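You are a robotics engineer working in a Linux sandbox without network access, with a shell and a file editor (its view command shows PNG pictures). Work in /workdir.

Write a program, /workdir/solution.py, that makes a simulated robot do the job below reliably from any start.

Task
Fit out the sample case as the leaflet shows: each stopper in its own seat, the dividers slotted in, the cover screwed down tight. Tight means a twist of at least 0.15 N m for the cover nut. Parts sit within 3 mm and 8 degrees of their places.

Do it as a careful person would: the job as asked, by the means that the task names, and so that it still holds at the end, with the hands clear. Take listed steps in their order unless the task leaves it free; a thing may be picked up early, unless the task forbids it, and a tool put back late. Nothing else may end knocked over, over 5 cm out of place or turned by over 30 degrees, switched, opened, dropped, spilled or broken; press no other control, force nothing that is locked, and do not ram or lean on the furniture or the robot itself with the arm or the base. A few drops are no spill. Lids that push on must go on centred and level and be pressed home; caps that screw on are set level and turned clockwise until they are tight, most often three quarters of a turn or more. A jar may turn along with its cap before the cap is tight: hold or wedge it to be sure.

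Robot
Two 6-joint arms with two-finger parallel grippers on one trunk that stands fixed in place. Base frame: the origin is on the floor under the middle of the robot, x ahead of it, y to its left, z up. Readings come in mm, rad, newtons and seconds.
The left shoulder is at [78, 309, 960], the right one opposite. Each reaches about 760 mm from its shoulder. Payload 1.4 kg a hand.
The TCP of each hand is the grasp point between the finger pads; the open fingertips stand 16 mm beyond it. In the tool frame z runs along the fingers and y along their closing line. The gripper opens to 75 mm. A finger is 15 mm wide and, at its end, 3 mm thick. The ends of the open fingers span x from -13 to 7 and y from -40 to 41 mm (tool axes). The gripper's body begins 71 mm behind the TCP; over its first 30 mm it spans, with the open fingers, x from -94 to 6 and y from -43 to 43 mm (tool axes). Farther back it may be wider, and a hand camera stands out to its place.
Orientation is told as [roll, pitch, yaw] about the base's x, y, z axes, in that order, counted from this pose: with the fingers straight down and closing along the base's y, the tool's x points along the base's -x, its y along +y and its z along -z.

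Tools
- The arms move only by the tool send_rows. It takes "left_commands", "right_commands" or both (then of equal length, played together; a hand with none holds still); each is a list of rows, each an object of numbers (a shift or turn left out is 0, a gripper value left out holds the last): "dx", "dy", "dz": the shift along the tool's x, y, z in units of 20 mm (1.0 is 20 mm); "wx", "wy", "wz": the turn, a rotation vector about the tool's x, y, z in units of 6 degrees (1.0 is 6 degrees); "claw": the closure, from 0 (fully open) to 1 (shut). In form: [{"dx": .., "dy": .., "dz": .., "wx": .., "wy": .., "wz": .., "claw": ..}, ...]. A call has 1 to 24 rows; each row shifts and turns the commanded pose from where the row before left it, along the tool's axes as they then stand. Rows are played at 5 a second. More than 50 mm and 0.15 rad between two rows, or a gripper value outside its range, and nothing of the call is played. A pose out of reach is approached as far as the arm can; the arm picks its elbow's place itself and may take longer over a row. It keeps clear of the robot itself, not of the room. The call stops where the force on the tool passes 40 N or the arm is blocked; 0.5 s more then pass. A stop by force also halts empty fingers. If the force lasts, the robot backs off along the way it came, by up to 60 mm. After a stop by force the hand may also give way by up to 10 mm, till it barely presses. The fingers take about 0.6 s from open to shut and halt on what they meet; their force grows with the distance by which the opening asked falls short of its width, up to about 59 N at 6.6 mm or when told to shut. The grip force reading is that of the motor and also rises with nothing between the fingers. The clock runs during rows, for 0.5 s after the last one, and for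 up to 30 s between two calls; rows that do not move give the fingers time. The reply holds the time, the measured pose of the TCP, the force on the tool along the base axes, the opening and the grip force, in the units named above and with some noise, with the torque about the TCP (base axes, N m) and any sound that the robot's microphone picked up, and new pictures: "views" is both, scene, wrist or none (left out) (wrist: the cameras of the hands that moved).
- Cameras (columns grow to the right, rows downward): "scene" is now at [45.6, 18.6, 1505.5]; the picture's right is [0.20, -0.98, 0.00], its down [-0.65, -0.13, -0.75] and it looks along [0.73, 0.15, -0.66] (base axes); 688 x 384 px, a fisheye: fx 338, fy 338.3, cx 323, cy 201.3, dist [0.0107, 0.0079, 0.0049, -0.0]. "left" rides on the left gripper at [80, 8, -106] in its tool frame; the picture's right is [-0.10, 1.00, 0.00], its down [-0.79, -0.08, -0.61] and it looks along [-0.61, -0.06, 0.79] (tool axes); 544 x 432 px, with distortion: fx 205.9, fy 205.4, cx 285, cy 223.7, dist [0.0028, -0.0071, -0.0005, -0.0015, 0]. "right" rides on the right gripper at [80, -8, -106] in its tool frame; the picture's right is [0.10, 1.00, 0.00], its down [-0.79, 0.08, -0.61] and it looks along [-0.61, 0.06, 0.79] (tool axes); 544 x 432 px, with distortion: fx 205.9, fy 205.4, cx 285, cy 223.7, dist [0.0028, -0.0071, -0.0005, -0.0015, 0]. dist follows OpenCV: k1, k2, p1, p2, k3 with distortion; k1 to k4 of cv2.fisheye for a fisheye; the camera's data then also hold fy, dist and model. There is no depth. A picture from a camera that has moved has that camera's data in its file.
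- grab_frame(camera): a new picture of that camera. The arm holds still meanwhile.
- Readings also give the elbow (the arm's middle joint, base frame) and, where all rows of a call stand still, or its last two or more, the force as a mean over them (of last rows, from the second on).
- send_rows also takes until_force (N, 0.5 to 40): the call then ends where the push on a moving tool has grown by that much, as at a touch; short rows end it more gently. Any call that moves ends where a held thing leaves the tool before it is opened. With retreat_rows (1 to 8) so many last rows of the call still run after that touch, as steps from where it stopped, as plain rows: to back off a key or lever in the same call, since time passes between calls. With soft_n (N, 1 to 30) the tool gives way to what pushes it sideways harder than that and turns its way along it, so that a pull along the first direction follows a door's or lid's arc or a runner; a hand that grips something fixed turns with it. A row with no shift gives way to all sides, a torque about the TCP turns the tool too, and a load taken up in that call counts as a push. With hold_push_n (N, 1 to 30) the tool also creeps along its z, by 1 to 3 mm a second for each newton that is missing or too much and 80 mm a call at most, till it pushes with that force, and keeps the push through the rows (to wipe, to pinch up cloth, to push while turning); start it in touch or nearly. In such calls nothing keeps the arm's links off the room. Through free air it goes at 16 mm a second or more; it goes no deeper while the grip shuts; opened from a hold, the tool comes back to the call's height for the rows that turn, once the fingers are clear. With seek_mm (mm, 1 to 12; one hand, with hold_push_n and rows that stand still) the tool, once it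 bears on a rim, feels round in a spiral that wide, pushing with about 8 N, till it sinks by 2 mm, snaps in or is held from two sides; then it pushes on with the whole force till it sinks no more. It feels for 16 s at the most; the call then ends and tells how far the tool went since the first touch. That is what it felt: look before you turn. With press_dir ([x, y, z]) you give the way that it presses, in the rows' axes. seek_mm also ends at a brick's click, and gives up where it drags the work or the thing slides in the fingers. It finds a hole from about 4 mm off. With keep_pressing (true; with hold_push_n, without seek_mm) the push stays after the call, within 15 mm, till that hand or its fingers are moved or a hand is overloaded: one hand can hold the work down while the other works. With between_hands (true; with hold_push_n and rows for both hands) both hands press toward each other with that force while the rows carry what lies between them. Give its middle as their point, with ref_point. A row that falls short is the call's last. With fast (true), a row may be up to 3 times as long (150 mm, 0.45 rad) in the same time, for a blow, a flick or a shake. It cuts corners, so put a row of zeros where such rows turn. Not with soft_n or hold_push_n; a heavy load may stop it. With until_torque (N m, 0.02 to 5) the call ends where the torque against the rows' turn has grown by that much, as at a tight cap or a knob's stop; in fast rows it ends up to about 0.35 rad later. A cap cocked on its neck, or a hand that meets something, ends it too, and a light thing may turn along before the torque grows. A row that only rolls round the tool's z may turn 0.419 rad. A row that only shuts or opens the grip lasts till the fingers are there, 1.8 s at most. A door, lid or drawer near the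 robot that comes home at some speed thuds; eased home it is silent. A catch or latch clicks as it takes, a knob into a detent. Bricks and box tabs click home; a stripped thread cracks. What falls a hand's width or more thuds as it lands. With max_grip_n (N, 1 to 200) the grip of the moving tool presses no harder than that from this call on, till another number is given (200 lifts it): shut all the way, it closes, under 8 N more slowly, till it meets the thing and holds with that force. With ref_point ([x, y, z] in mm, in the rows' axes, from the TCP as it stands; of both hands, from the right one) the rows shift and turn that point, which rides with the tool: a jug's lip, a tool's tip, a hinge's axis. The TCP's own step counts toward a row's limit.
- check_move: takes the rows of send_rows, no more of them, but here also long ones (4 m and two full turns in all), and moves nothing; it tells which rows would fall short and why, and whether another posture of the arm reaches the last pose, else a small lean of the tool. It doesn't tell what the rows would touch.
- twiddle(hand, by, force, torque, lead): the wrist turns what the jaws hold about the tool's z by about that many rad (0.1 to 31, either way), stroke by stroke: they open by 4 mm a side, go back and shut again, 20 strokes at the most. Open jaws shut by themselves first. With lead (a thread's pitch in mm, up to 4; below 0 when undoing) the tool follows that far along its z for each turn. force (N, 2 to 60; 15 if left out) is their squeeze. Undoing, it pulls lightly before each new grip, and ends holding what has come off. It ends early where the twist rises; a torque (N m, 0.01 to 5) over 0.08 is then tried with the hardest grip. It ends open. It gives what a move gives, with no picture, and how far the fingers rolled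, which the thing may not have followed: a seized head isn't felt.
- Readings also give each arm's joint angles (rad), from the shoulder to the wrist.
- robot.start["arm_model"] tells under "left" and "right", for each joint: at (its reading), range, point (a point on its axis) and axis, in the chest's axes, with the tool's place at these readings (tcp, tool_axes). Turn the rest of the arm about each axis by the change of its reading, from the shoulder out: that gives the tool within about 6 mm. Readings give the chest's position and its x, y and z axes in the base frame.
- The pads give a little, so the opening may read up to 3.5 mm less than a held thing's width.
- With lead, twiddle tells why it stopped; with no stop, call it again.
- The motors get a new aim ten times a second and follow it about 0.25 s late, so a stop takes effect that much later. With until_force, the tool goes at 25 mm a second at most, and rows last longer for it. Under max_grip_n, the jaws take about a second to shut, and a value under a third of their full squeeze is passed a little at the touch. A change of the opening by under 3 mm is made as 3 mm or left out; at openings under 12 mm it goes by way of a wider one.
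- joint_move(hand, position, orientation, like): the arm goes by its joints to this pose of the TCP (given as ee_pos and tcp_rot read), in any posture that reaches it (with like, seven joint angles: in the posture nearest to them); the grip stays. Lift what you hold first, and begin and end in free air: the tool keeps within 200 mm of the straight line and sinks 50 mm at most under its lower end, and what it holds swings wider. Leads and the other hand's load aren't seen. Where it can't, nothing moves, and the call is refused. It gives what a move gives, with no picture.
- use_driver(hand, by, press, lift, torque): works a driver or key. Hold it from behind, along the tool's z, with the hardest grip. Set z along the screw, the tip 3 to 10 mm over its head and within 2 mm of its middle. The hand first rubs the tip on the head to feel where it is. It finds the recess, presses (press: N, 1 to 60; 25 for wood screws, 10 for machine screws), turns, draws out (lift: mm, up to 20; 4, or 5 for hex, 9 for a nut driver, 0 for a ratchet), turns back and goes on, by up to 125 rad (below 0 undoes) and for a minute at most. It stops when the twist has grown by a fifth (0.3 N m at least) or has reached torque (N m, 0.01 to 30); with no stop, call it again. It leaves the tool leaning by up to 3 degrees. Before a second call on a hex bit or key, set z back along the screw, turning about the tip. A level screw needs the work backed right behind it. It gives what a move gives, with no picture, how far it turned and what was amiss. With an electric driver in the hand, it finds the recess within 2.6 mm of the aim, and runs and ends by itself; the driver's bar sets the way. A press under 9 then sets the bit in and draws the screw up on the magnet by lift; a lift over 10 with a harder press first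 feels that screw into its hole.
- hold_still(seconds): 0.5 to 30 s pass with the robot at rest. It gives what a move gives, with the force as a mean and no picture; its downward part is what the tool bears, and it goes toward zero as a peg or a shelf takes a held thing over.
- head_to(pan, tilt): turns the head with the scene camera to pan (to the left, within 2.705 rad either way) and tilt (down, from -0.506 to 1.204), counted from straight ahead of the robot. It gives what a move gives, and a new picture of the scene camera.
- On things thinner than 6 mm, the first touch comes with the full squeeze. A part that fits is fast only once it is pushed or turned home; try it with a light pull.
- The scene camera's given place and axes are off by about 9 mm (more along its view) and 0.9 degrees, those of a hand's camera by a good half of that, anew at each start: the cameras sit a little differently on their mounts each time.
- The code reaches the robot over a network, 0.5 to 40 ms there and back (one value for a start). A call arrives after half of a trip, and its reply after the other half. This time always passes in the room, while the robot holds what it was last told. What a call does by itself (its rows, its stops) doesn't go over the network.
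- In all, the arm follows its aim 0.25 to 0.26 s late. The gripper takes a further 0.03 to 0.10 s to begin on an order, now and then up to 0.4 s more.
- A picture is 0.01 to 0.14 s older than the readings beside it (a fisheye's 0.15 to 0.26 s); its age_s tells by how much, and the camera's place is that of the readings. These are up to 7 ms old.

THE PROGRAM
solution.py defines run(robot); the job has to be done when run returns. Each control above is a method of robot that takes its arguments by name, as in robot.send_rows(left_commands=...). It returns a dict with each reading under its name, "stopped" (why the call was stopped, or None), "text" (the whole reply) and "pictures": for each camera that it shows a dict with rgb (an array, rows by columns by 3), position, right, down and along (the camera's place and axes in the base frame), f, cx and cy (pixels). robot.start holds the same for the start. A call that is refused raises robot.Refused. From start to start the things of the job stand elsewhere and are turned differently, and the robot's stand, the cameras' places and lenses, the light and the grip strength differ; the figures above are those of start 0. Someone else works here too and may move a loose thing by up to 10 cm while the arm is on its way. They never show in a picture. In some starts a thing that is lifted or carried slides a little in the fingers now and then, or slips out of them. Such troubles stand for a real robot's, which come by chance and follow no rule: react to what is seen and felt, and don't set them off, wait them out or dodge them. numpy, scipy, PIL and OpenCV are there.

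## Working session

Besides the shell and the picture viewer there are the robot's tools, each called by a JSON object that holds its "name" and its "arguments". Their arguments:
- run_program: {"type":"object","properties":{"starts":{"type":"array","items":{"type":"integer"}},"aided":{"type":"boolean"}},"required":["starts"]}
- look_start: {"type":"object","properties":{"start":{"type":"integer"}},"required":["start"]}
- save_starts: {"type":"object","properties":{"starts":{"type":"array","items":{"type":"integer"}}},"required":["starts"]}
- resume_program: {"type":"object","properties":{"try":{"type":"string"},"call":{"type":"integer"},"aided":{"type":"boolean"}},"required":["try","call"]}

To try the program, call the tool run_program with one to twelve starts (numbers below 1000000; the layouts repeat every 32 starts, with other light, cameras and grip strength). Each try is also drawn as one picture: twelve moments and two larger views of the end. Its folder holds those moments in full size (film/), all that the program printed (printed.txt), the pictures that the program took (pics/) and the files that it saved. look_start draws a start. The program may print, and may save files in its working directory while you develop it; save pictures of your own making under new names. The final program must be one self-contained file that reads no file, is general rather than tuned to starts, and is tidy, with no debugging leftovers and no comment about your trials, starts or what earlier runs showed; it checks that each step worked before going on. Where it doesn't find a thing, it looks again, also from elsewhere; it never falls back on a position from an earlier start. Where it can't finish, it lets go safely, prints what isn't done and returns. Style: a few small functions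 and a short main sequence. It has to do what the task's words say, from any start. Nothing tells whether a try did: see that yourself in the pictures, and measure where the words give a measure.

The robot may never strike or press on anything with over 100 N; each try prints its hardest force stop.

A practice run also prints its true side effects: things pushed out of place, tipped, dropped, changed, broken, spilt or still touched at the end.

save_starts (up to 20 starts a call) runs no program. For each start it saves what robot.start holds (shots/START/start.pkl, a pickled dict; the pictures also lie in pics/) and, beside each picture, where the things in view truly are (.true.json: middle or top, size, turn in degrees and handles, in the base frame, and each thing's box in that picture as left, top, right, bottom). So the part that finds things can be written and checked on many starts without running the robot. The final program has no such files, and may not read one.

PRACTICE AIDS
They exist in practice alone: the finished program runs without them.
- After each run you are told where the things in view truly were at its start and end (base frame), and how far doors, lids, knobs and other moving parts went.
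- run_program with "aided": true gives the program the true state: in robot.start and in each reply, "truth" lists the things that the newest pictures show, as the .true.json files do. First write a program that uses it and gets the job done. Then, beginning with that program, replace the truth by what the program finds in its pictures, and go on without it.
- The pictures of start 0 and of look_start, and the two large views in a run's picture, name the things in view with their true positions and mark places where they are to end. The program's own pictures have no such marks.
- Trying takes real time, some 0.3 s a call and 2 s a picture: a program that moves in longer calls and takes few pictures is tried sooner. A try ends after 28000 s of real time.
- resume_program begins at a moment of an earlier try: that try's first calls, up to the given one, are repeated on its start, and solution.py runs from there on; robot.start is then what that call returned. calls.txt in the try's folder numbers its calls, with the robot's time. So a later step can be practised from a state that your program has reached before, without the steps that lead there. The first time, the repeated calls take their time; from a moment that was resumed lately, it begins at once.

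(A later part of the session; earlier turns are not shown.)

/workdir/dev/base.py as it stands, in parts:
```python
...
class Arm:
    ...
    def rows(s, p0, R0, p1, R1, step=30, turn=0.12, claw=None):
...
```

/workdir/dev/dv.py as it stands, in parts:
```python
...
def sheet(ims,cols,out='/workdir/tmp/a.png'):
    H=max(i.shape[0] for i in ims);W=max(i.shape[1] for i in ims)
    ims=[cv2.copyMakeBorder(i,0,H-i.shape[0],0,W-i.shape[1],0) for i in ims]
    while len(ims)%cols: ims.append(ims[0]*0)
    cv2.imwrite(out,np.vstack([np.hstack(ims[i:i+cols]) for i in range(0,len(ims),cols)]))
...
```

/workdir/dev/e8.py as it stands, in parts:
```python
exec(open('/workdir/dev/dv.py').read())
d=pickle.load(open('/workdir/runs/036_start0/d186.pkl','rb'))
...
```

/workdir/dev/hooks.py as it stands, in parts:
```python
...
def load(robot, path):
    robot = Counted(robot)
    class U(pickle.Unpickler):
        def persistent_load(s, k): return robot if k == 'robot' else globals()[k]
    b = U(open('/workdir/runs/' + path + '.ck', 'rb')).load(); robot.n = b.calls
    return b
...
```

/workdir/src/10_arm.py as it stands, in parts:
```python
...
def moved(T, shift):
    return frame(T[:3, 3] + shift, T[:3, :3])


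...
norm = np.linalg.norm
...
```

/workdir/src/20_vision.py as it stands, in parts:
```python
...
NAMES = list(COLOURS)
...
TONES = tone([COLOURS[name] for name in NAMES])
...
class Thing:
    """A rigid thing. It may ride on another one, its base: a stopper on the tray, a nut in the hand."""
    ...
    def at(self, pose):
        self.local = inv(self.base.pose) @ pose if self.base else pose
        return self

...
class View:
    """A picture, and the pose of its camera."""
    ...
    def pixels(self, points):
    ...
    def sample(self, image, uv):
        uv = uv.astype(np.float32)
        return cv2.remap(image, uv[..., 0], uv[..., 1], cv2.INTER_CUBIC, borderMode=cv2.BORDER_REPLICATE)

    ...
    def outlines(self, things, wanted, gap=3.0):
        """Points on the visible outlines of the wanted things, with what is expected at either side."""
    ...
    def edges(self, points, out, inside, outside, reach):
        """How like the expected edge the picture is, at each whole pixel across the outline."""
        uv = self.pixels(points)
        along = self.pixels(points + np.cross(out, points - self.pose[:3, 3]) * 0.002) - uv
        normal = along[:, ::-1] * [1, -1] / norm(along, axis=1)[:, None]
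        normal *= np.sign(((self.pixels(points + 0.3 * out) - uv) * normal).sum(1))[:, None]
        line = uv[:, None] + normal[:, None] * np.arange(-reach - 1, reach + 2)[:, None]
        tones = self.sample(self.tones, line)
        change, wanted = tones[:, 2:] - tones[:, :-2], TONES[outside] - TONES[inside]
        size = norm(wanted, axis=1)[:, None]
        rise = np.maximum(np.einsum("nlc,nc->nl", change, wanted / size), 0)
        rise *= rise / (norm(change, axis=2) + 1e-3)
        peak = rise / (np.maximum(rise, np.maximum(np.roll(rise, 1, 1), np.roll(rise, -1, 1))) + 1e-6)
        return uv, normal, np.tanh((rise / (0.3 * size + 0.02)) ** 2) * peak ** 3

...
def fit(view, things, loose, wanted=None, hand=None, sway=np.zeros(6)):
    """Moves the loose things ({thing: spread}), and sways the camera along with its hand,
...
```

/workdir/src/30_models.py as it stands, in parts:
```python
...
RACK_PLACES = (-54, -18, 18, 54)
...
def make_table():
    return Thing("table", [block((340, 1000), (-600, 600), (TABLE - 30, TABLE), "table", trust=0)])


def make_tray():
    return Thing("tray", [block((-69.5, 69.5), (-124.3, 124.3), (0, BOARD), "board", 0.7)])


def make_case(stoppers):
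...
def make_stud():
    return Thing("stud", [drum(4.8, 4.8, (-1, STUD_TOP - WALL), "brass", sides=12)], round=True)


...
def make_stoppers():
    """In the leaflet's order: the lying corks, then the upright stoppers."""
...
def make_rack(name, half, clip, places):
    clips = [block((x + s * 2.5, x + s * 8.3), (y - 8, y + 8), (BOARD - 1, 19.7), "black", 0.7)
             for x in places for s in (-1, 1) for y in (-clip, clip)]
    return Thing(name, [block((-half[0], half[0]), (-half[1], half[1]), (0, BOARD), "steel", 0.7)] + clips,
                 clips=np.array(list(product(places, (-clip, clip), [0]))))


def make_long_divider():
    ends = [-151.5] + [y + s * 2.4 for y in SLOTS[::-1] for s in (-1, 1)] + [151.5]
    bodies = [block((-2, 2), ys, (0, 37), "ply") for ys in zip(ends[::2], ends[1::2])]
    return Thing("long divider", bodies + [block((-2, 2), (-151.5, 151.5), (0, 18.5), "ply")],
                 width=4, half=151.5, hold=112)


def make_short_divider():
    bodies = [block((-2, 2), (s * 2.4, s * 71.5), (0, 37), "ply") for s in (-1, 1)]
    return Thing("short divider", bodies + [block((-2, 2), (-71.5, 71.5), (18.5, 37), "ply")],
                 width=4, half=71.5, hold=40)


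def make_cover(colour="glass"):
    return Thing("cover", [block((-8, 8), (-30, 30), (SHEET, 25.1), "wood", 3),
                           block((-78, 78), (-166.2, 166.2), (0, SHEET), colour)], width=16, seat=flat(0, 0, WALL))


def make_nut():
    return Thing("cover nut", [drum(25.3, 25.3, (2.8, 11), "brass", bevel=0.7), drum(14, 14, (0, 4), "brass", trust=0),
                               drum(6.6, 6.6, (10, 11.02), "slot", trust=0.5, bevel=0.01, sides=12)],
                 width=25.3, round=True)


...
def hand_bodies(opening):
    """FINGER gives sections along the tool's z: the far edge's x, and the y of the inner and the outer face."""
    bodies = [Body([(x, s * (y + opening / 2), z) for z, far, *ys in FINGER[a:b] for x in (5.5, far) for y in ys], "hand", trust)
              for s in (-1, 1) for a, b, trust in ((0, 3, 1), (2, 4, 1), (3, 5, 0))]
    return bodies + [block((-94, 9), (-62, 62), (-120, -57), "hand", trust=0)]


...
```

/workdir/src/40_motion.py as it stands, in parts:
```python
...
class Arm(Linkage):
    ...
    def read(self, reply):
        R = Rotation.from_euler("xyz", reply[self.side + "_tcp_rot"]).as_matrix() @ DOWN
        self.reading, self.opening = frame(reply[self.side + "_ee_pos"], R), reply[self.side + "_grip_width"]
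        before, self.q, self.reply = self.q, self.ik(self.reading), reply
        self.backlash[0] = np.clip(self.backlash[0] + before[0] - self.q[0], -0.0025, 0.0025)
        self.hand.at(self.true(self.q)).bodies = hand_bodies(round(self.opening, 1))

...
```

View /workdir/tmp/b.png

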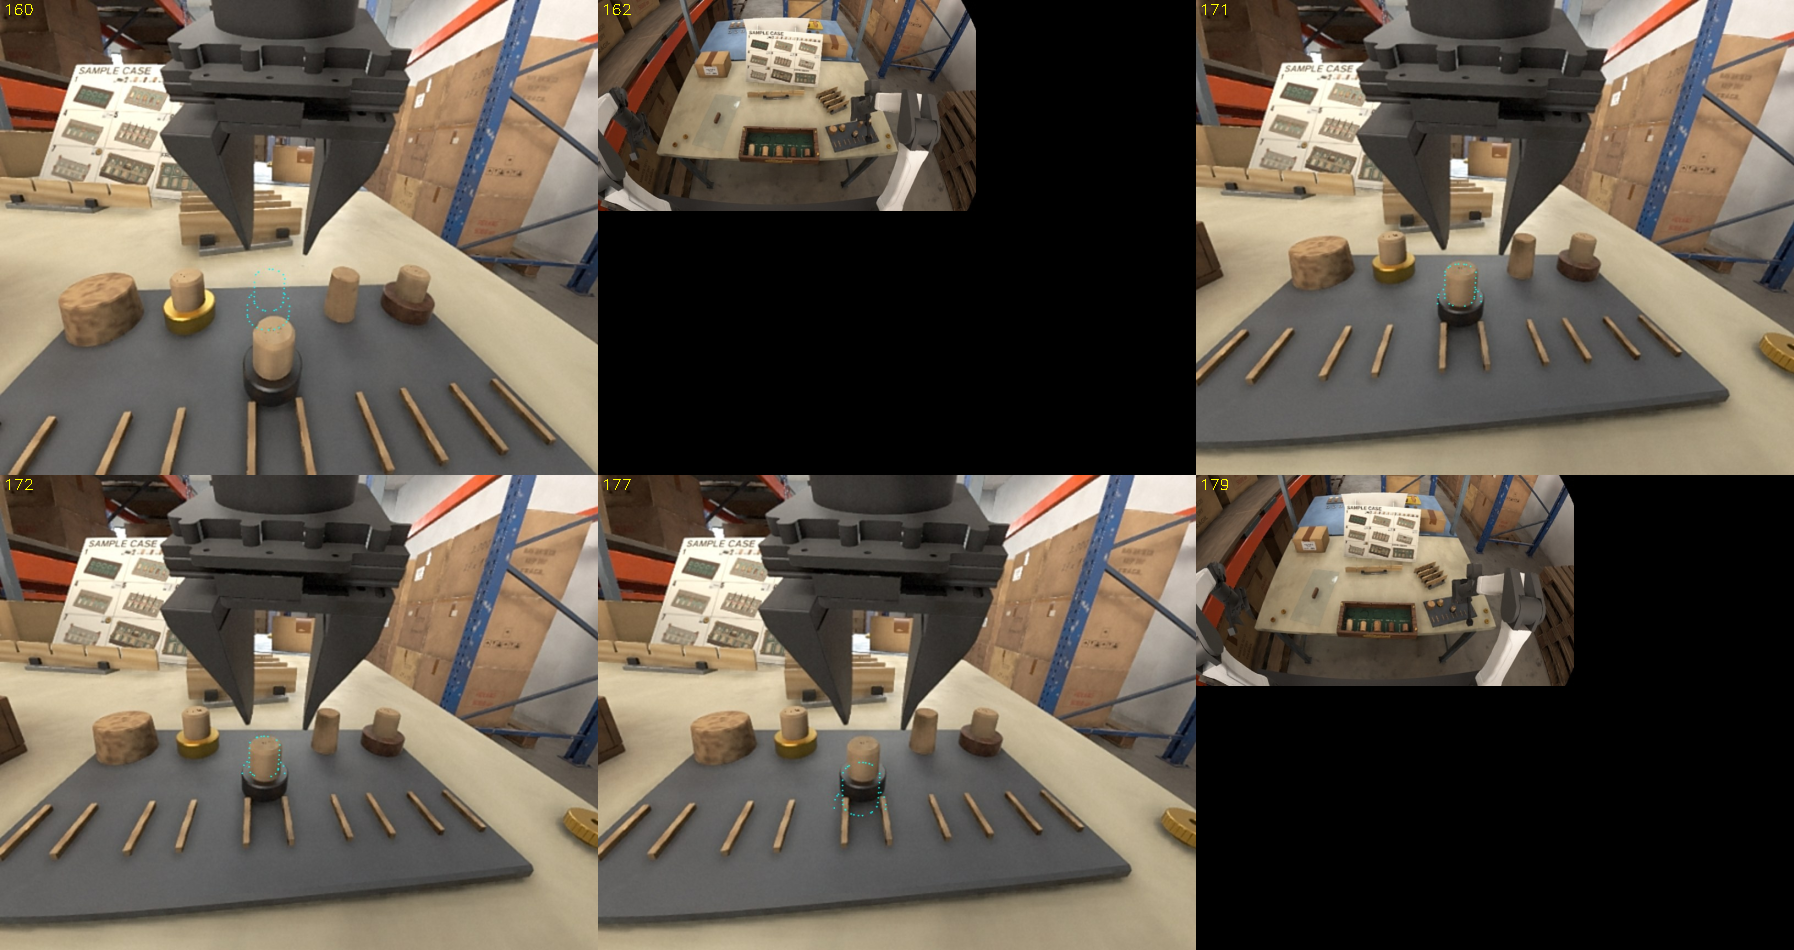

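View /workdir/tmp/c.png

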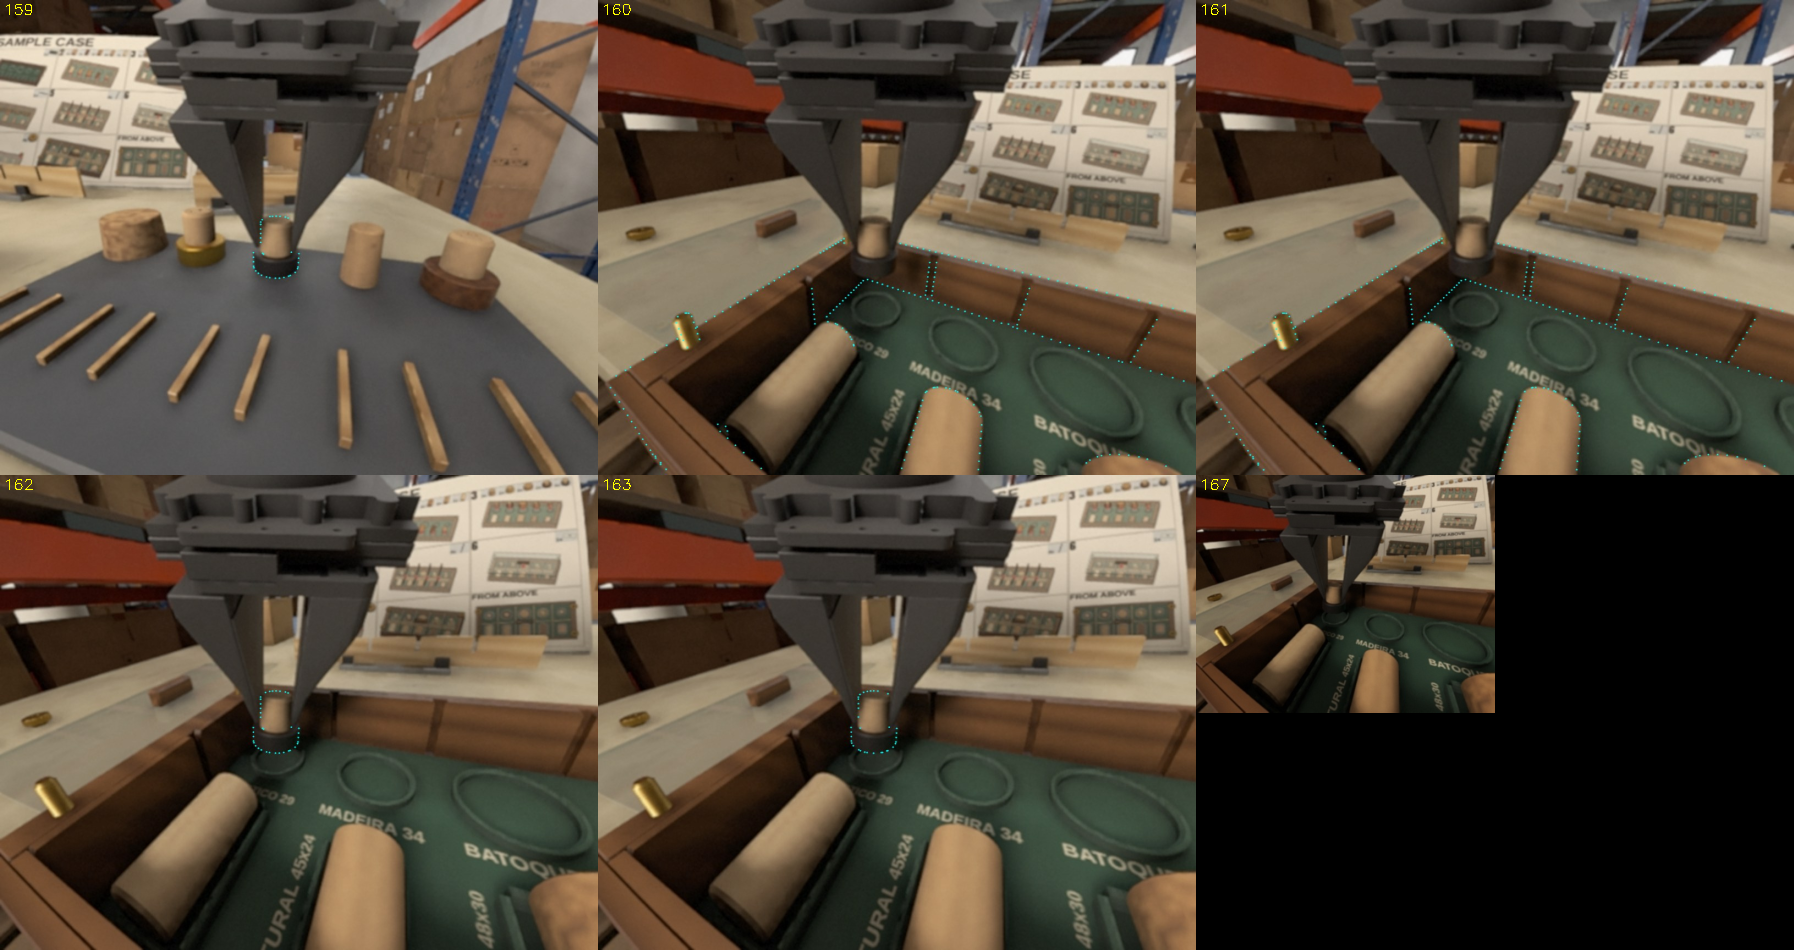

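View /workdir/tmp/d.png

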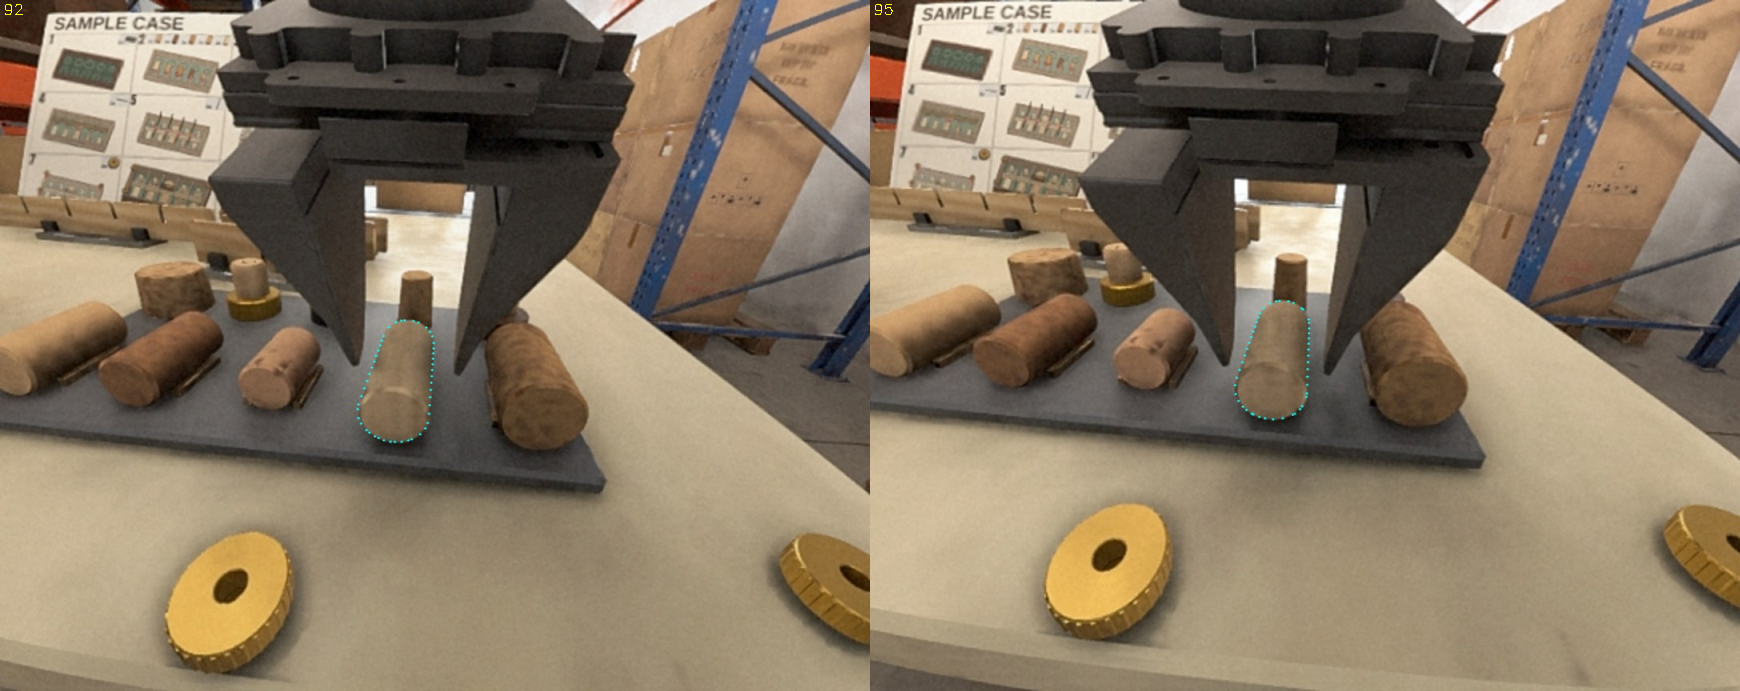

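View /workdir/tmp/a.png

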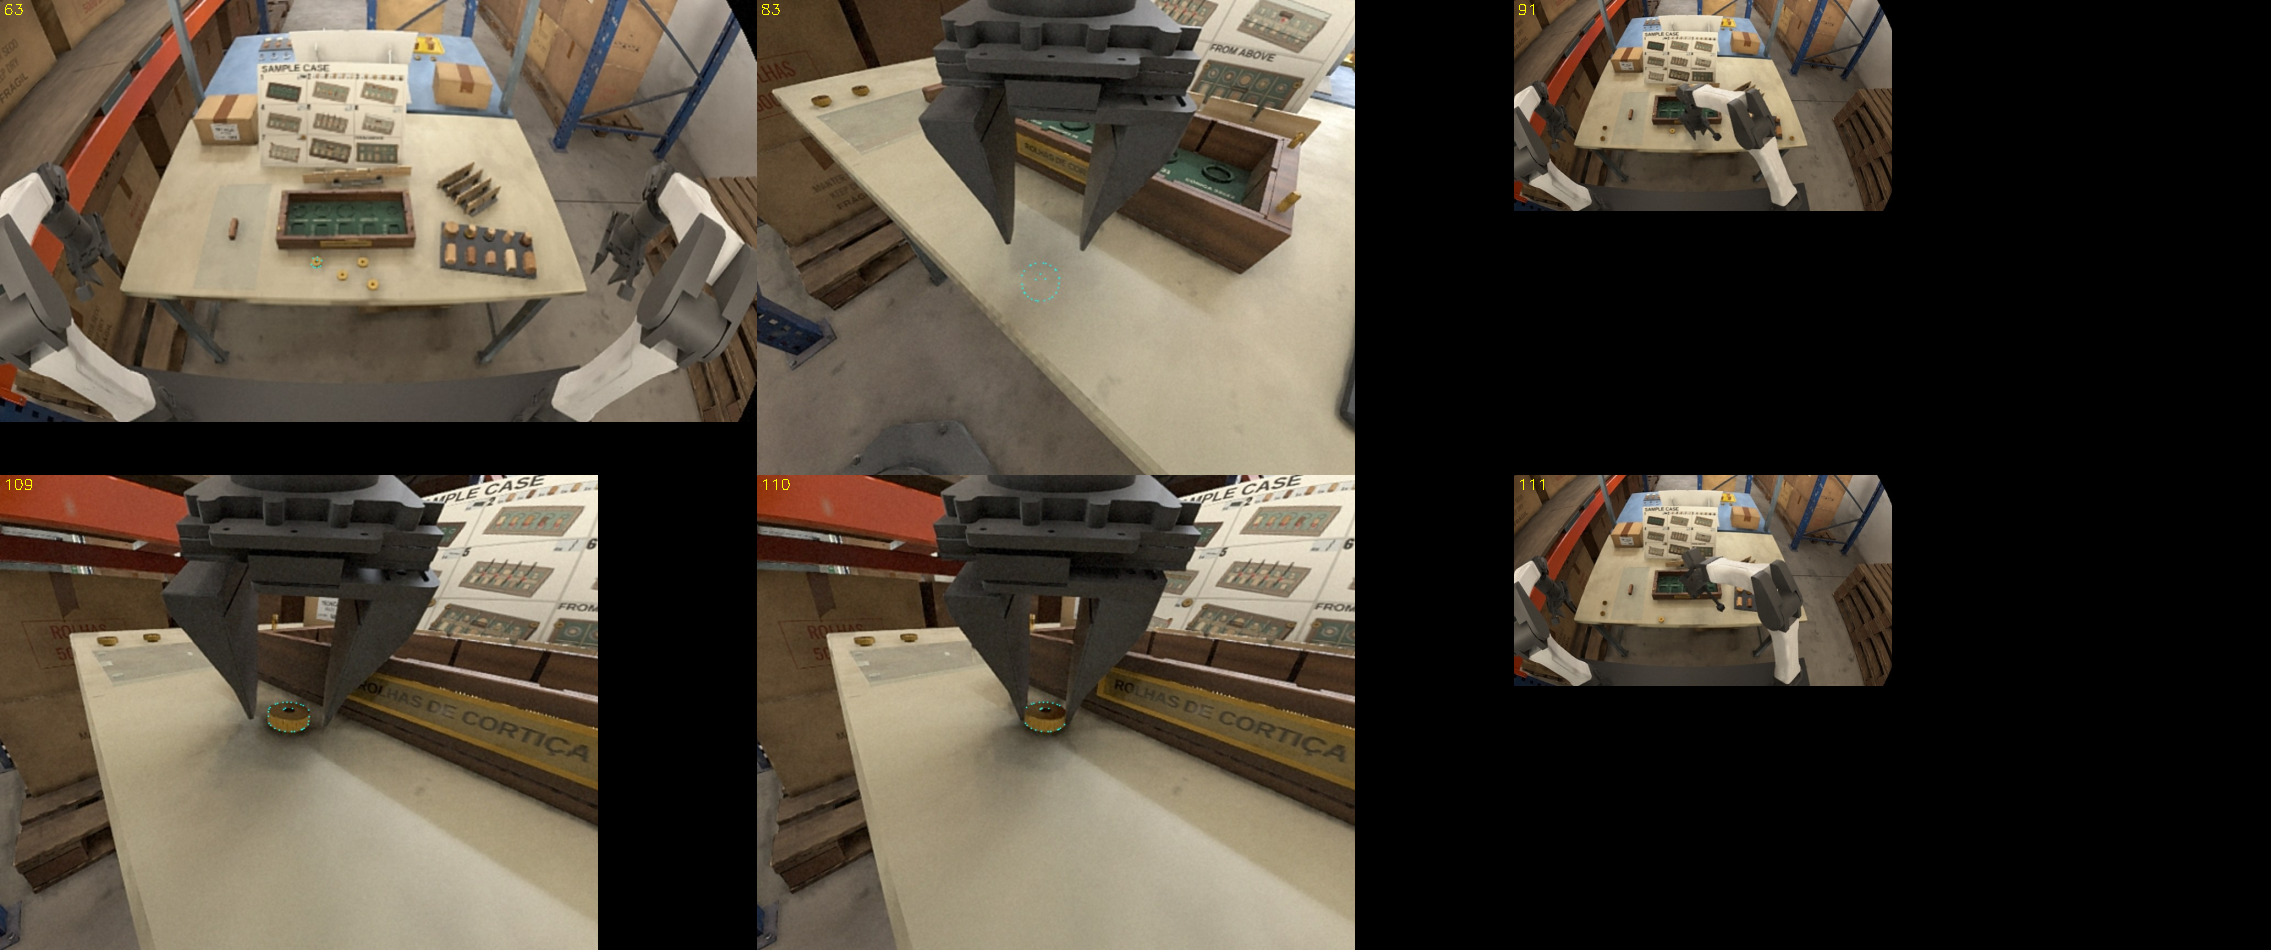

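```bash
cd /workdir && grep -B1 -E "\[(092|095)\] fit" runs/039_start6/log.txt; grep -B1 -E "\[(162|159)\] fit" runs/039_start7/log.txt; grep -A14 "TROUBLE the plastic" runs/039_start1/log.txt | sed -n 5,16p | grep -v " m "; grep -A60 "TROUBLE the cover nut isn't where" runs/039_start3/log.txt | grep -v " m \|nudge\|poise" | sed -n 5,40p | cut -c1-150; cat dev/dv.py; ls runs/039_start3/*.pkl | wc -l; ls dev
```

```text
      m 0.48 w 0.42
  [092] fit long wine  0.45 n=64
--
      m 0.40 w 0.30
  [095] fit long wine  0.35 n=64
      m 0.86 w 0.87
  [159] fit plastic-to 0.86 n=47
--
      m 0.16 w 0.11
  [162] fit plastic-to 0.14 n=47
SAVED tr164 call 344 t 425.40
  spot case [0.34 0.13 0.13]
  [165] fit case 0.79 n=332
  again case [434.45  -1.82 740.  ] -1.42
  spot tray [0.6  0.36 0.35]
  [166] fit tray 0.77 n=152
  again tray [ 495.59 -360.73  740.  ] 10.61
  stopper [-0.05  0.43  0.44] [ 491.06 -368.35  740.  ]
--
SAVED tr093 call 139 t 206.10
  spot case [0.26 0.15 0.12]
  [094] fit case 0.59 n=223
  [095] fit case 0.60 n=222
  [096] fit case 0.14 n=222
  [097] fit case 0.60 n=222
  [098] fit case 0.60 n=221
  [099] fit case 0.60 n=222
  again case [587.42  22.71 740.  ] 1.22
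  spot cover nut [ 0.15 -0.11 -0.13]
  [100] fit cover nut 0.53 n=11
  [101] fit cover nut 0.54 n=11
  [102] fit cover nut 0.00 n=0
  [103] fit cover nut 0.00 n=0
  [104] fit cover nut 0.00 n=0
  [105] fit cover nut 0.00 n=0
  again cover nut [468.61  91.8  740.  ] 0.00
 bare 40.00 [ 406. -256.  740.]
  [106] fit cover nut 0.81 n=37
  [107] fit cover nut 0.85 n=37
  [108] fit cover nut 0.80 n=37
  [109] fit cover nut 0.82 n=37
 gripped 24.50 [-1.88  0.03 -0.11]
  [110] fit cover nut 0.86 n=27
  HEARD 240.30 stopped in row 7 (right hand): the held thing left the tool; the commanded pose is now the measured one
TROUBLE the right arm was stopped: stopped in row 7 (right hand): the held thing left the tool; the commanded pose is now the measured one 241.00
  [111] trouble scene
  [112] trouble left 49.30
import glob,pickle,sys,time
import numpy as np
np.set_printoptions(suppress=True,precision=2,linewidth=200)
for f in sorted(glob.glob('/workdir/src/*.py')): exec(compile(open(f).read(),f,'exec'))
def draw(view,things,wanted,k=2,box=None,gamma=0.8,flip=True):
    im=cv2.resize((255*(view.rgb[:,:,::-1]/255)**gamma).astype(np.uint8),None,fx=k,fy=k,interpolation=cv2.INTER_CUBIC)
    P=view.outlines(things,wanted,3.0)[0]
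    for u in view.pixels(P): cv2.circle(im,tuple(np.int32((u+.5)*k*16-8)),int(14),(255,255,0),-1,cv2.LINE_AA,4)
    if box: im=im[int(box[1]*k):int(box[3]*k),int(box[0]*k):int(box[2]*k)]
    return im[::-1,::-1].copy() if flip else im
def sheet(ims,cols,out='/workdir/tmp/a.png'):
    H=max(i.shape[0] for i in ims);W=max(i.shape[1] for i in ims)
    ims=[cv2.copyMakeBorder(i,0,H-i.shape[0],0,W-i.shape[1],0) for i in ims]
    while len(ims)%cols: ims.append(ims[0]*0)
    cv2.imwrite(out,np.vstack([np.hstack(ims[i:i+cols]) for i in range(0,len(ims),cols)]))
def log(*a): pass
def show(*a): pass
def dump(*a): pass
19
ba.py
base.py
build.sh
cal.py
chk.py
dv.py
e1.py
e2.py
e3.py
e4.py
e5.py
e6.py
e7.py
e8.py
full.py
hooks.py
kin.py
lay.py
lg.sh
m.py
mont.py
old_arm.py
r1.py
r2.py
r3.py
vis.py
x1.py
x10.py
x2.py
x3.py
x4.py
x5.py
x6.py
x7.py
x8.py
x9.py
zoom.py
```

```bash
cd /workdir && cat >> dev/dv.py <<'E'
def catalogue():
    st = make_stoppers()
    L = [make_table(), make_tray(), make_case(st), make_stud(), make_cover(), make_nut(), make_long_divider(), make_short_divider(),
         make_rack("long rack", (18, 70), 60, (0,)), make_rack("short rack", (72, 55), 45, RACK_PLACES), *st]
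    return {t.name: t for t in L}
CAT = None
def undump(path):
    import copy
    global CAT
    CAT = CAT or catalogue()
    d = pickle.load(open(path, 'rb')); T = []
    for name, base, local, pose in d['things']:
        t = Thing('hand', hand_bodies(round(d['w'] or 40, 1))) if name == 'hand' else copy.copy(CAT[name])
        T.append(t)
    for t, (name, base, local, pose) in zip(T, d['things']):
        t.base, t.local = (T[base], local) if base >= 0 else (None, pose)
        if name == 'cover' and base >= 0 and T[base].name == 'case': t.bodies = make_cover('haze').bodies
    v = View(d['pic'], d['cam'])
    hands = [t for t in T if t.name == 'hand']
    hand = min(hands, key=lambda h: norm(h.place - v.pose[:3, 3])) if hands else None
    return v, T, {T[k]: s for k, s in d['loose'].items()}, [T[k] for k in d['wanted']], hand, d['sway']
E
cat > dev/s1.py <<'E'
exec(open('/workdir/dev/dv.py').read())
import sys
ims=[]
for p in sys.argv[1:]:
    r,n=p.split(':'); v,T,loose,wanted,hand,sway=undump(glob.glob(f'/workdir/runs/{r}*')[0]+f'/d{int(n):03d}.pkl')
    m=fit(v,T,loose,wanted,hand,sway)
    P,out,owner,trust,ins,outs=v.outlines(T,wanted,3.0)
    uv,normal,sc=v.edges(P,out,ins,outs,4)
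    lo=np.maximum(uv.min(0)-15,0).astype(int); hi=(uv.max(0)+15).astype(int); k=int(600/(hi-lo).max())
    im=cv2.resize((255*(v.rgb[lo[1]:hi[1],lo[0]:hi[0],::-1]/255)**0.7).astype(np.uint8),None,fx=k,fy=k,interpolation=cv2.INTER_CUBIC)
    for u,nn,s in zip(uv,normal,sc):
        cv2.circle(im,tuple(np.int32((u-lo+.5)*k)),2,(0,255,0) if s[3:6].max()>.25 else (0,0,255),-1)
    ims.append(im[::-1,::-1].copy()); print(p,round(m,2))
    line=uv[::8,None]+normal[::8,None]*np.arange(-4,5)[:,None]
    for l,i,o in list(zip(v.sample(v.rgb,line),ins[::8],outs[::8]))[:6]: print(NAMES[i],NAMES[o],l[:,0].round().astype(int),l[0].round(),l[-1].round())
sheet(ims,3)
E
ls runs/039_start6/*.pkl | head -20 | xargs -n1 basename | tr '\n' ' '; ls runs/039_start7/*.pkl | xargs -n1 basename | tr '\n' ' '; python dev/s1.py 039_start6:96 039_start7:163
```

```text
d013.pkl d020.pkl d028.pkl d071.pkl d073.pkl d086.pkl d088.pkl d093.pkl d096.pkl d108.pkl d112.pkl d125.pkl d129.pkl d141.pkl d144.pkl d157.pkl d039.pkl d053.pkl d065.pkl d067.pkl d163.pkl d172.pkl d181.pkl d189.pkl d197.pkl 039_start6:96 0.35
pale board [86 84 82 78 52 25 21 24 24] [86. 69. 50.] [24. 24. 23.]
pale board [ 82  84  78  67  86 106 108 110 115] [82. 66. 45.] [115. 109. 106.]
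pale board [74 70 64 59 66 77 82 81 76] [74. 55. 38.] [76. 75. 73.]
pale board [ 87  87  80  76  94 113 111 112 117] [87. 70. 48.] [117. 114. 110.]
pale board [94 94 96 96 60 28 28 32 37] [94. 75. 53.] [37. 36. 35.]
pale cork [135 132 134 137 110  49  42  47  46] [135. 107.  77.] [46. 28. 12.]
039_start7:163 0.14
black wood [25 27 28 27 24 21 16 14 15] [25. 24. 22.] [15.  7.  4.]
black wood [21 21 22 24 21 16 11 10 10] [21. 18. 15.] [10.  4.  1.]
black felt [12 11 10  9 14 22 25 26 27] [12. 13. 10.] [27. 33. 25.]
black felt [20 21 21 18 14 11  9  9 10] [20. 18. 15.] [10. 12.  8.]
pale hand [77 60 48 40 34 30 28 29 32] [77. 58. 38.] [32. 29. 23.]
pale black [140 138 133 120  90  50  24  21  20] [140. 108.  75.] [20. 15. 12.]
```

View /workdir/tmp/a.png

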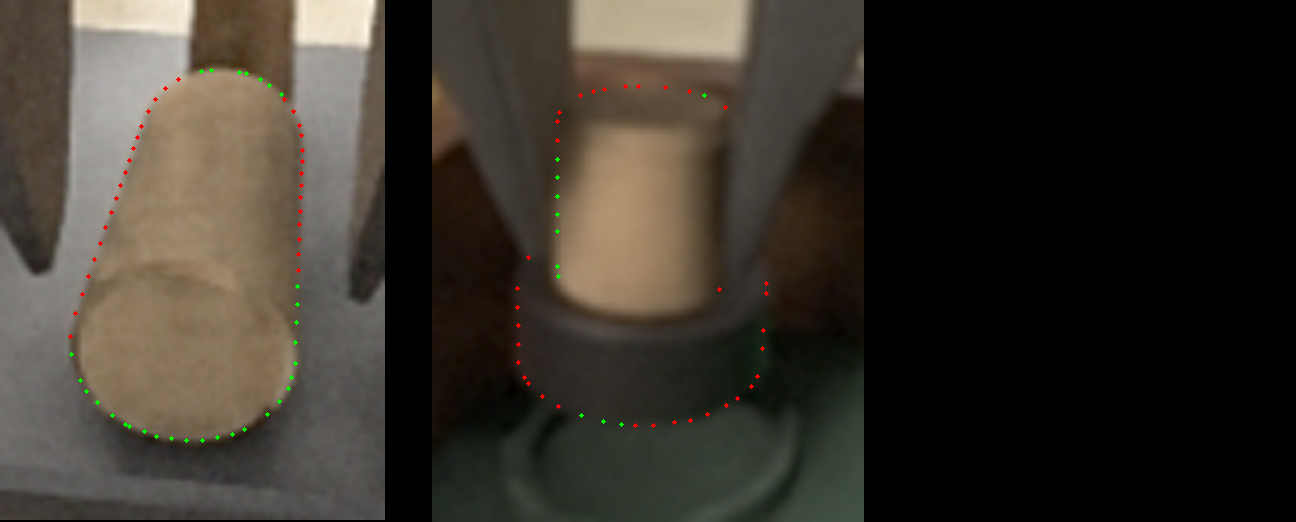

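```bash
cd /workdir && for r in runs/*; do n=$(ls $r/d*.pkl 2>/dev/null | wc -l); [ $n -gt 0 ] && echo -n "$(basename $r):$n "; done; echo; du -sh runs | cut -f1; df -h /workdir | tail -1; ls runs/039_start1/pics | head -4; ls runs/039_start1/pics | wc -l; cat runs/039_start1/pics/$(ls runs/039_start1/pics | grep json | sed -n 20p) | head -c 700; ls shots 2>/dev/null | wc -l
```

```text
011_start1:1 011_start11:1 011_start14:1 011_start18:1 011_start19:1 011_start22:1 011_start23:1 011_start27:1 011_start3:1 011_start30:1 011_start6:1 011_start7:1 027_start0:8 029_start0:31 032_start0:40 034_start0:40 036_start0:29 037_start0:24 038_start0:4 039_start1:20 039_start3:19 039_start6:16 039_start7:9 
1.5G
/dev/vda        252G  3.2G   79G   4% /
000_left.json
000_left.png
000_right.json
000_right.png
246
{"position": [495.0, -104.3, 907.3], "right": [-0.7865, 0.4785, -0.3904], "down": [-0.1206, 0.501, 0.857], "along": [0.6056, 0.7212, -0.3363], "f": 205.9, "cx": 285.0, "cy": 223.7, "fy": 205.4, "dist": [0.0028, -0.0071, -0.0005, -0.0015, 0], "model": "radial", "age_s": 0.123}32
```

```bash
cd /workdir && cat > dev/s2.py <<'E'
exec(open('/workdir/dev/dv.py').read())
import sys
def make(weak, thr, avg):
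    def edges(self, points, out, inside, outside, reach):
        uv = self.pixels(points)
        along = self.pixels(points + np.cross(out, points - self.pose[:3, 3]) * 0.002) - uv
        along /= norm(along, axis=1)[:, None]
        normal = along[:, ::-1] * [1, -1]
        normal *= np.sign(((self.pixels(points + 0.3 * out) - uv) * normal).sum(1))[:, None]
        line = uv[:, None] + normal[:, None] * np.arange(-reach - 1, reach + 2)[:, None]
        tones = np.mean([self.sample(self.tones, line + k * along[:, None]) for k in avg], 0)
        change, wanted = tones[:, 2:] - tones[:, :-2], TONES[outside] - TONES[inside]
        size, any_ = norm(wanted, axis=1)[:, None], norm(change, axis=2)
        rise = np.maximum(np.einsum("nlc,nc->nl", change, wanted / size), 0) ** 2 / (any_ + 1e-3)
        peak = lambda r: (r / (np.maximum(r, np.maximum(np.roll(r, 1, 1), np.roll(r, -1, 1))) + 1e-6)) ** 3
        strong = np.tanh((rise / (0.3 * size + 0.02)) ** 2) * peak(rise)
        against = np.minimum(np.einsum("nlc,nc->nl", change[..., 1:], wanted[:, 1:] / (norm(wanted[:, 1:], axis=1)[:, None] + 0.1)), 0)
        e = np.maximum(any_ + 1.5 * against, 0)
        return uv, normal, np.maximum(strong, weak * np.tanh((e / thr) ** 2) * peak(e))
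    return edges
V = {'old': (0, 1, (0,)), 'a': (0.4, 0.06, (-1.5, 0, 1.5)), 'b': (0.4, 0.09, (-1.5, 0, 1.5)), 'c': (0.33, 0.045, (-2, 0, 2))}
files = sorted(sum((glob.glob(f'/workdir/runs/{r}*/d*.pkl') for r in sys.argv[1].split(',')), []))
rng = np.random.default_rng(1); rows = []
for f in files:
    v, T, loose, wanted, hand, sway = undump(f)
    if not loose: continue
    first = next(iter(loose)); cam = v.pose; st = [t.local for t in T]
    size = norm(first.corners, axis=1).max()
    if size > 60 and len(rows) % 3: 
        rows.append(None); continue
    shifts = [np.zeros(3)] + [d * np.array([np.cos(a), np.sin(a), 0]) for d, a in zip((18, 30, 45), rng.uniform(0, 7, 3))]
    line = ''
    for name, par in V.items():
        View.edges = make(*par); ms = []; p0 = None
        for s in shifts:
            v.pose = cam
            for t, l in zip(T, st): t.local = l
            first.at(moved(first.pose, s)); before = first.place.copy()
            m = fit(v, T, loose, wanted, hand, sway)
            if p0 is None: p0 = first.place.copy(); m0 = m; d0 = norm(p0 - before)
            elif norm(first.place - p0) > 5: ms.append(m)
        line += ' | %.2f (%.1f) %.2f' % (m0, d0, max(ms, default=0))
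    print('%s:%s %-10s %s %3d' % (f.split('/')[-2][:3] + f.split('/')[-2][9:], f[-7:-4], first.name[:10], 'S' if hand is None else 'H' if first.base is hand else ' ', sum(t.seen for t in wanted)) + line); rows.append(1)
E
time python dev/s2.py 039
```

```text
0391:006 case       S   0 | 0.00 (0.0) 0.00 | 0.00 (0.0) 0.00 | 0.00 (0.0) 0.00 | 0.00 (0.0) 0.00
0391:060 cover nut     47 | 0.57 (0.0) 0.01 | 0.92 (0.1) 0.03 | 0.92 (0.1) 0.01 | 0.90 (0.1) 0.03
0391:063 case         305 | 0.58 (5.1) 0.41 | 0.74 (5.0) 0.43 | 0.71 (5.0) 0.37 | 0.75 (5.0) 0.41
0391:070 long wine     85 | 0.57 (0.0) 0.07 | 0.92 (0.0) 0.25 | 0.92 (0.0) 0.25 | 0.93 (0.0) 0.22
0391:073 long wine     47 | 0.47 (0.0) 0.02 | 0.94 (0.1) 0.12 | 0.94 (0.1) 0.10 | 0.94 (0.1) 0.14
0391:086 long wine  H  65 | 0.58 (0.1) 0.07 | 0.92 (0.1) 0.11 | 0.92 (0.1) 0.12 | 0.92 (0.1) 0.11
0391:138 dark granu H  36 | 0.59 (0.1) 0.17 | 0.83 (0.1) 0.22 | 0.81 (0.2) 0.16 | 0.81 (0.1) 0.26
0391:161 plastic-to    41 | 0.01 (0.0) 0.05 | 0.02 (0.0) 0.14 | 0.01 (0.0) 0.12 | 0.02 (0.0) 0.17
0391:172 plastic-to    56 | 0.24 (1.9) 0.12 | 0.48 (1.1) 0.33 | 0.46 (1.1) 0.18 | 0.51 (1.1) 0.31
0391:178 plastic-to    26 | 0.18 (2.5) 0.09 | 0.49 (1.1) 0.13 | 0.34 (1.6) 0.09 | 0.45 (1.2) 0.12
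0391:186 plastic-to    50 | 0.30 (2.8) 0.05 | 0.46 (1.5) 0.20 | 0.38 (1.4) 0.22 | 0.51 (1.6) 0.30
0391:192 plastic-to    31 | 0.30 (4.2) 0.09 | 0.50 (1.7) 0.10 | 0.48 (2.0) 0.09 | 0.50 (1.7) 0.10
0391:200 plastic-to    57 | 0.35 (3.7) 0.13 | 0.46 (2.1) 0.42 | 0.42 (2.2) 0.36 | 0.44 (2.0) 0.38
0391:206 plastic-to    29 | 0.39 (4.1) 0.14 | 0.53 (2.5) 0.30 | 0.46 (2.0) 0.15 | 0.51 (2.3) 0.31
0391:215 plastic-to    27 | 0.23 (2.3) 0.18 | 0.52 (1.5) 0.10 | 0.46 (1.4) 0.13 | 0.50 (1.4) 0.08
0391:221 plastic-to    33 | 0.24 (2.6) 0.05 | 0.47 (1.8) 0.39 | 0.48 (1.8) 0.29 | 0.45 (1.9) 0.28
0393:013 case         377 | 0.52 (4.9) 0.25 | 0.83 (4.9) 0.46 | 0.75 (4.9) 0.42 | 0.82 (4.9) 0.43
0393:048 case         309 | 0.59 (0.7) 0.42 | 0.76 (0.8) 0.50 | 0.74 (0.9) 0.48 | 0.77 (0.8) 0.51
0393:076 cover nut     15 | 0.50 (0.6) 0.04 | 0.95 (0.3) 0.14 | 0.95 (0.4) 0.02 | 0.92 (0.3) 0.20
0393:078 cover nut     34 | 0.50 (0.3) 0.04 | 0.89 (0.3) 0.10 | 0.87 (0.3) 0.05 | 0.89 (0.3) 0.10
0393:084 cover nut     41 | 0.01 (0.0) 0.01 | 0.01 (0.1) 0.01 | 0.01 (0.0) 0.01 | 0.01 (0.1) 0.01
0393:090 cover nut     33 | 0.01 (0.0) 0.01 | 0.01 (0.1) 0.01 | 0.01 (0.1) 0.01 | 0.01 (0.1) 0.03
0393:105 cover nut  S  12 | 0.03 (0.0) 0.03 | 0.03 (0.0) 0.03 | 0.03 (0.0) 0.03 | 0.03 (0.0) 0.03
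0393:125 cover nut  S  12 | 0.03 (0.0) 0.03 | 0.03 (0.0) 0.03 | 0.03 (0.0) 0.03 | 0.03 (0.0) 0.03
0393:131 cover nut     22 | 0.02 (0.0) 0.02 | 0.02 (0.0) 0.02 | 0.02 (0.0) 0.02 | 0.02 (0.0) 0.02
0393:137 cover nut     17 | 0.02 (0.0) 0.02 | 0.02 (0.0) 0.12 | 0.02 (0.0) 0.12 | 0.02 (0.0) 0.12
0393:152 cover nut  S  12 | 0.03 (0.0) 0.03 | 0.03 (0.0) 0.03 | 0.03 (0.0) 0.03 | 0.03 (0.0) 0.03
0393:158 cover nut     19 | 0.02 (0.0) 0.02 | 0.02 (0.0) 0.02 | 0.02 (0.0) 0.02 | 0.02 (0.0) 0.02
0393:164 cover nut     18 | 0.02 (0.0) 0.02 | 0.02 (0.0) 0.02 | 0.02 (0.0) 0.02 | 0.02 (0.0) 0.02
0393:177 cover nut  S  12 | 0.03 (0.0) 0.03 | 0.03 (0.0) 0.03 | 0.03 (0.0) 0.03 | 0.03 (0.0) 0.03
0393:183 cover nut     22 | 0.02 (0.0) 0.02 | 0.02 (0.0) 0.02 | 0.02 (0.0) 0.02 | 0.02 (0.0) 0.02
0393:189 cover nut     22 | 0.02 (0.0) 0.02 | 0.02 (0.0) 0.02 | 0.02 (0.0) 0.02 | 0.02 (0.0) 0.02
0396:013 case         392 | 0.54 (4.7) 0.30 | 0.91 (1.5) 0.51 | 0.86 (1.5) 0.46 | 0.91 (1.5) 0.53
0396:071 cover nut     47 | 0.59 (2.2) 0.07 | 0.95 (2.1) 0.14 | 0.92 (2.2) 0.14 | 0.95 (2.1) 0.21
0396:073 cover nut     15 | 0.56 (0.4) 0.02 | 0.91 (0.3) 0.10 | 0.91 (0.3) 0.04 | 0.94 (0.3) 0.11
0396:088 case         311 | 0.51 (1.9) 0.22 | 0.77 (1.8) 0.36 | 0.74 (1.8) 0.33 | 0.77 (1.7) 0.36
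0396:093 long wine     52 | 0.45 (0.2) 0.05 | 0.94 (0.0) 0.09 | 0.92 (0.0) 0.06 | 0.94 (0.0) 0.10
0396:096 long wine      0 | 0.35 (0.2) 0.04 | 0.91 (0.2) 0.08 | 0.91 (0.2) 0.07 | 0.91 (0.2) 0.12
0396:108 long wine     77 | 0.45 (0.1) 0.08 | 0.93 (0.1) 0.10 | 0.90 (0.1) 0.10 | 0.92 (0.1) 0.12
0396:112 long wine     96 | 0.36 (0.1) 0.06 | 0.91 (0.1) 0.42 | 0.89 (0.1) 0.31 | 0.89 (0.1) 0.41
0396:125 long wine     12 | 0.41 (0.0) 0.04 | 0.94 (0.1) 0.11 | 0.94 (0.1) 0.06 | 0.94 (0.1) 0.09
0396:129 long wine     81 | 0.36 (0.0) 0.05 | 0.91 (0.1) 0.16 | 0.89 (0.1) 0.16 | 0.91 (0.1) 0.16
0396:141 long wine     67 | 0.46 (0.1) 0.02 | 0.91 (0.0) 0.11 | 0.91 (0.0) 0.02 | 0.91 (0.0) 0.12
0396:144 long wine     59 | 0.38 (0.1) 0.08 | 0.93 (0.1) 0.14 | 0.93 (0.1) 0.12 | 0.93 (0.1) 0.20
0396:157 long wine     27 | 0.36 (0.0) 0.04 | 0.88 (0.0) 0.11 | 0.86 (0.0) 0.10 | 0.86 (0.0) 0.11
0397:053 cover nut     11 | 0.57 (0.1) 0.05 | 0.93 (0.1) 0.09 | 0.93 (0.1) 0.08 | 0.92 (0.1) 0.09
0397:065 cover nut     32 | 0.57 (1.9) 0.01 | 0.92 (2.0) 0.11 | 0.91 (2.0) 0.11 | 0.91 (2.0) 0.11
0397:067 cover nut     21 | 0.50 (0.3) 0.02 | 0.91 (0.3) 0.17 | 0.90 (0.3) 0.12 | 0.90 (0.3) 0.17
0397:163 plastic-to H  24 | 0.14 (0.2) 0.17 | 0.67 (0.3) 0.27 | 0.57 (0.3) 0.21 | 0.67 (0.3) 0.25
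0397:172 plastic-to H   0 | 0.09 (0.2) 0.05 | 0.70 (0.4) 0.15 | 0.64 (0.3) 0.13 | 0.70 (0.3) 0.16
0397:181 plastic-to H  21 | 0.09 (0.2) 0.05 | 0.69 (0.3) 0.18 | 0.54 (0.3) 0.14 | 0.72 (0.3) 0.20
0397:189 plastic-to H  53 | 0.12 (0.2) 0.01 | 0.70 (0.4) 0.04 | 0.67 (0.4) 0.06 | 0.70 (0.4) 0.05
0397:197 plastic-to H  25 | 0.23 (0.1) 0.06 | 0.72 (0.4) 0.24 | 0.69 (0.4) 0.18 | 0.69 (0.4) 0.26
real	0m30.625s
user	0m38.616s
sys	0m0.109s
```

```bash
cd /workdir && sed -i "s/, 'b': (0.4, 0.09, (-1.5, 0, 1.5)), 'c': (0.33, 0.045, (-2, 0, 2))}/}/; s/len(rows) % 3:/len(rows) % 2:/" dev/s2.py && python dev/s2.py 036,037,038,034 | awk '{print}' | cut -c1-75 | paste - - | column -t -s$'\t'
```

```text
bash: column: command not found
```

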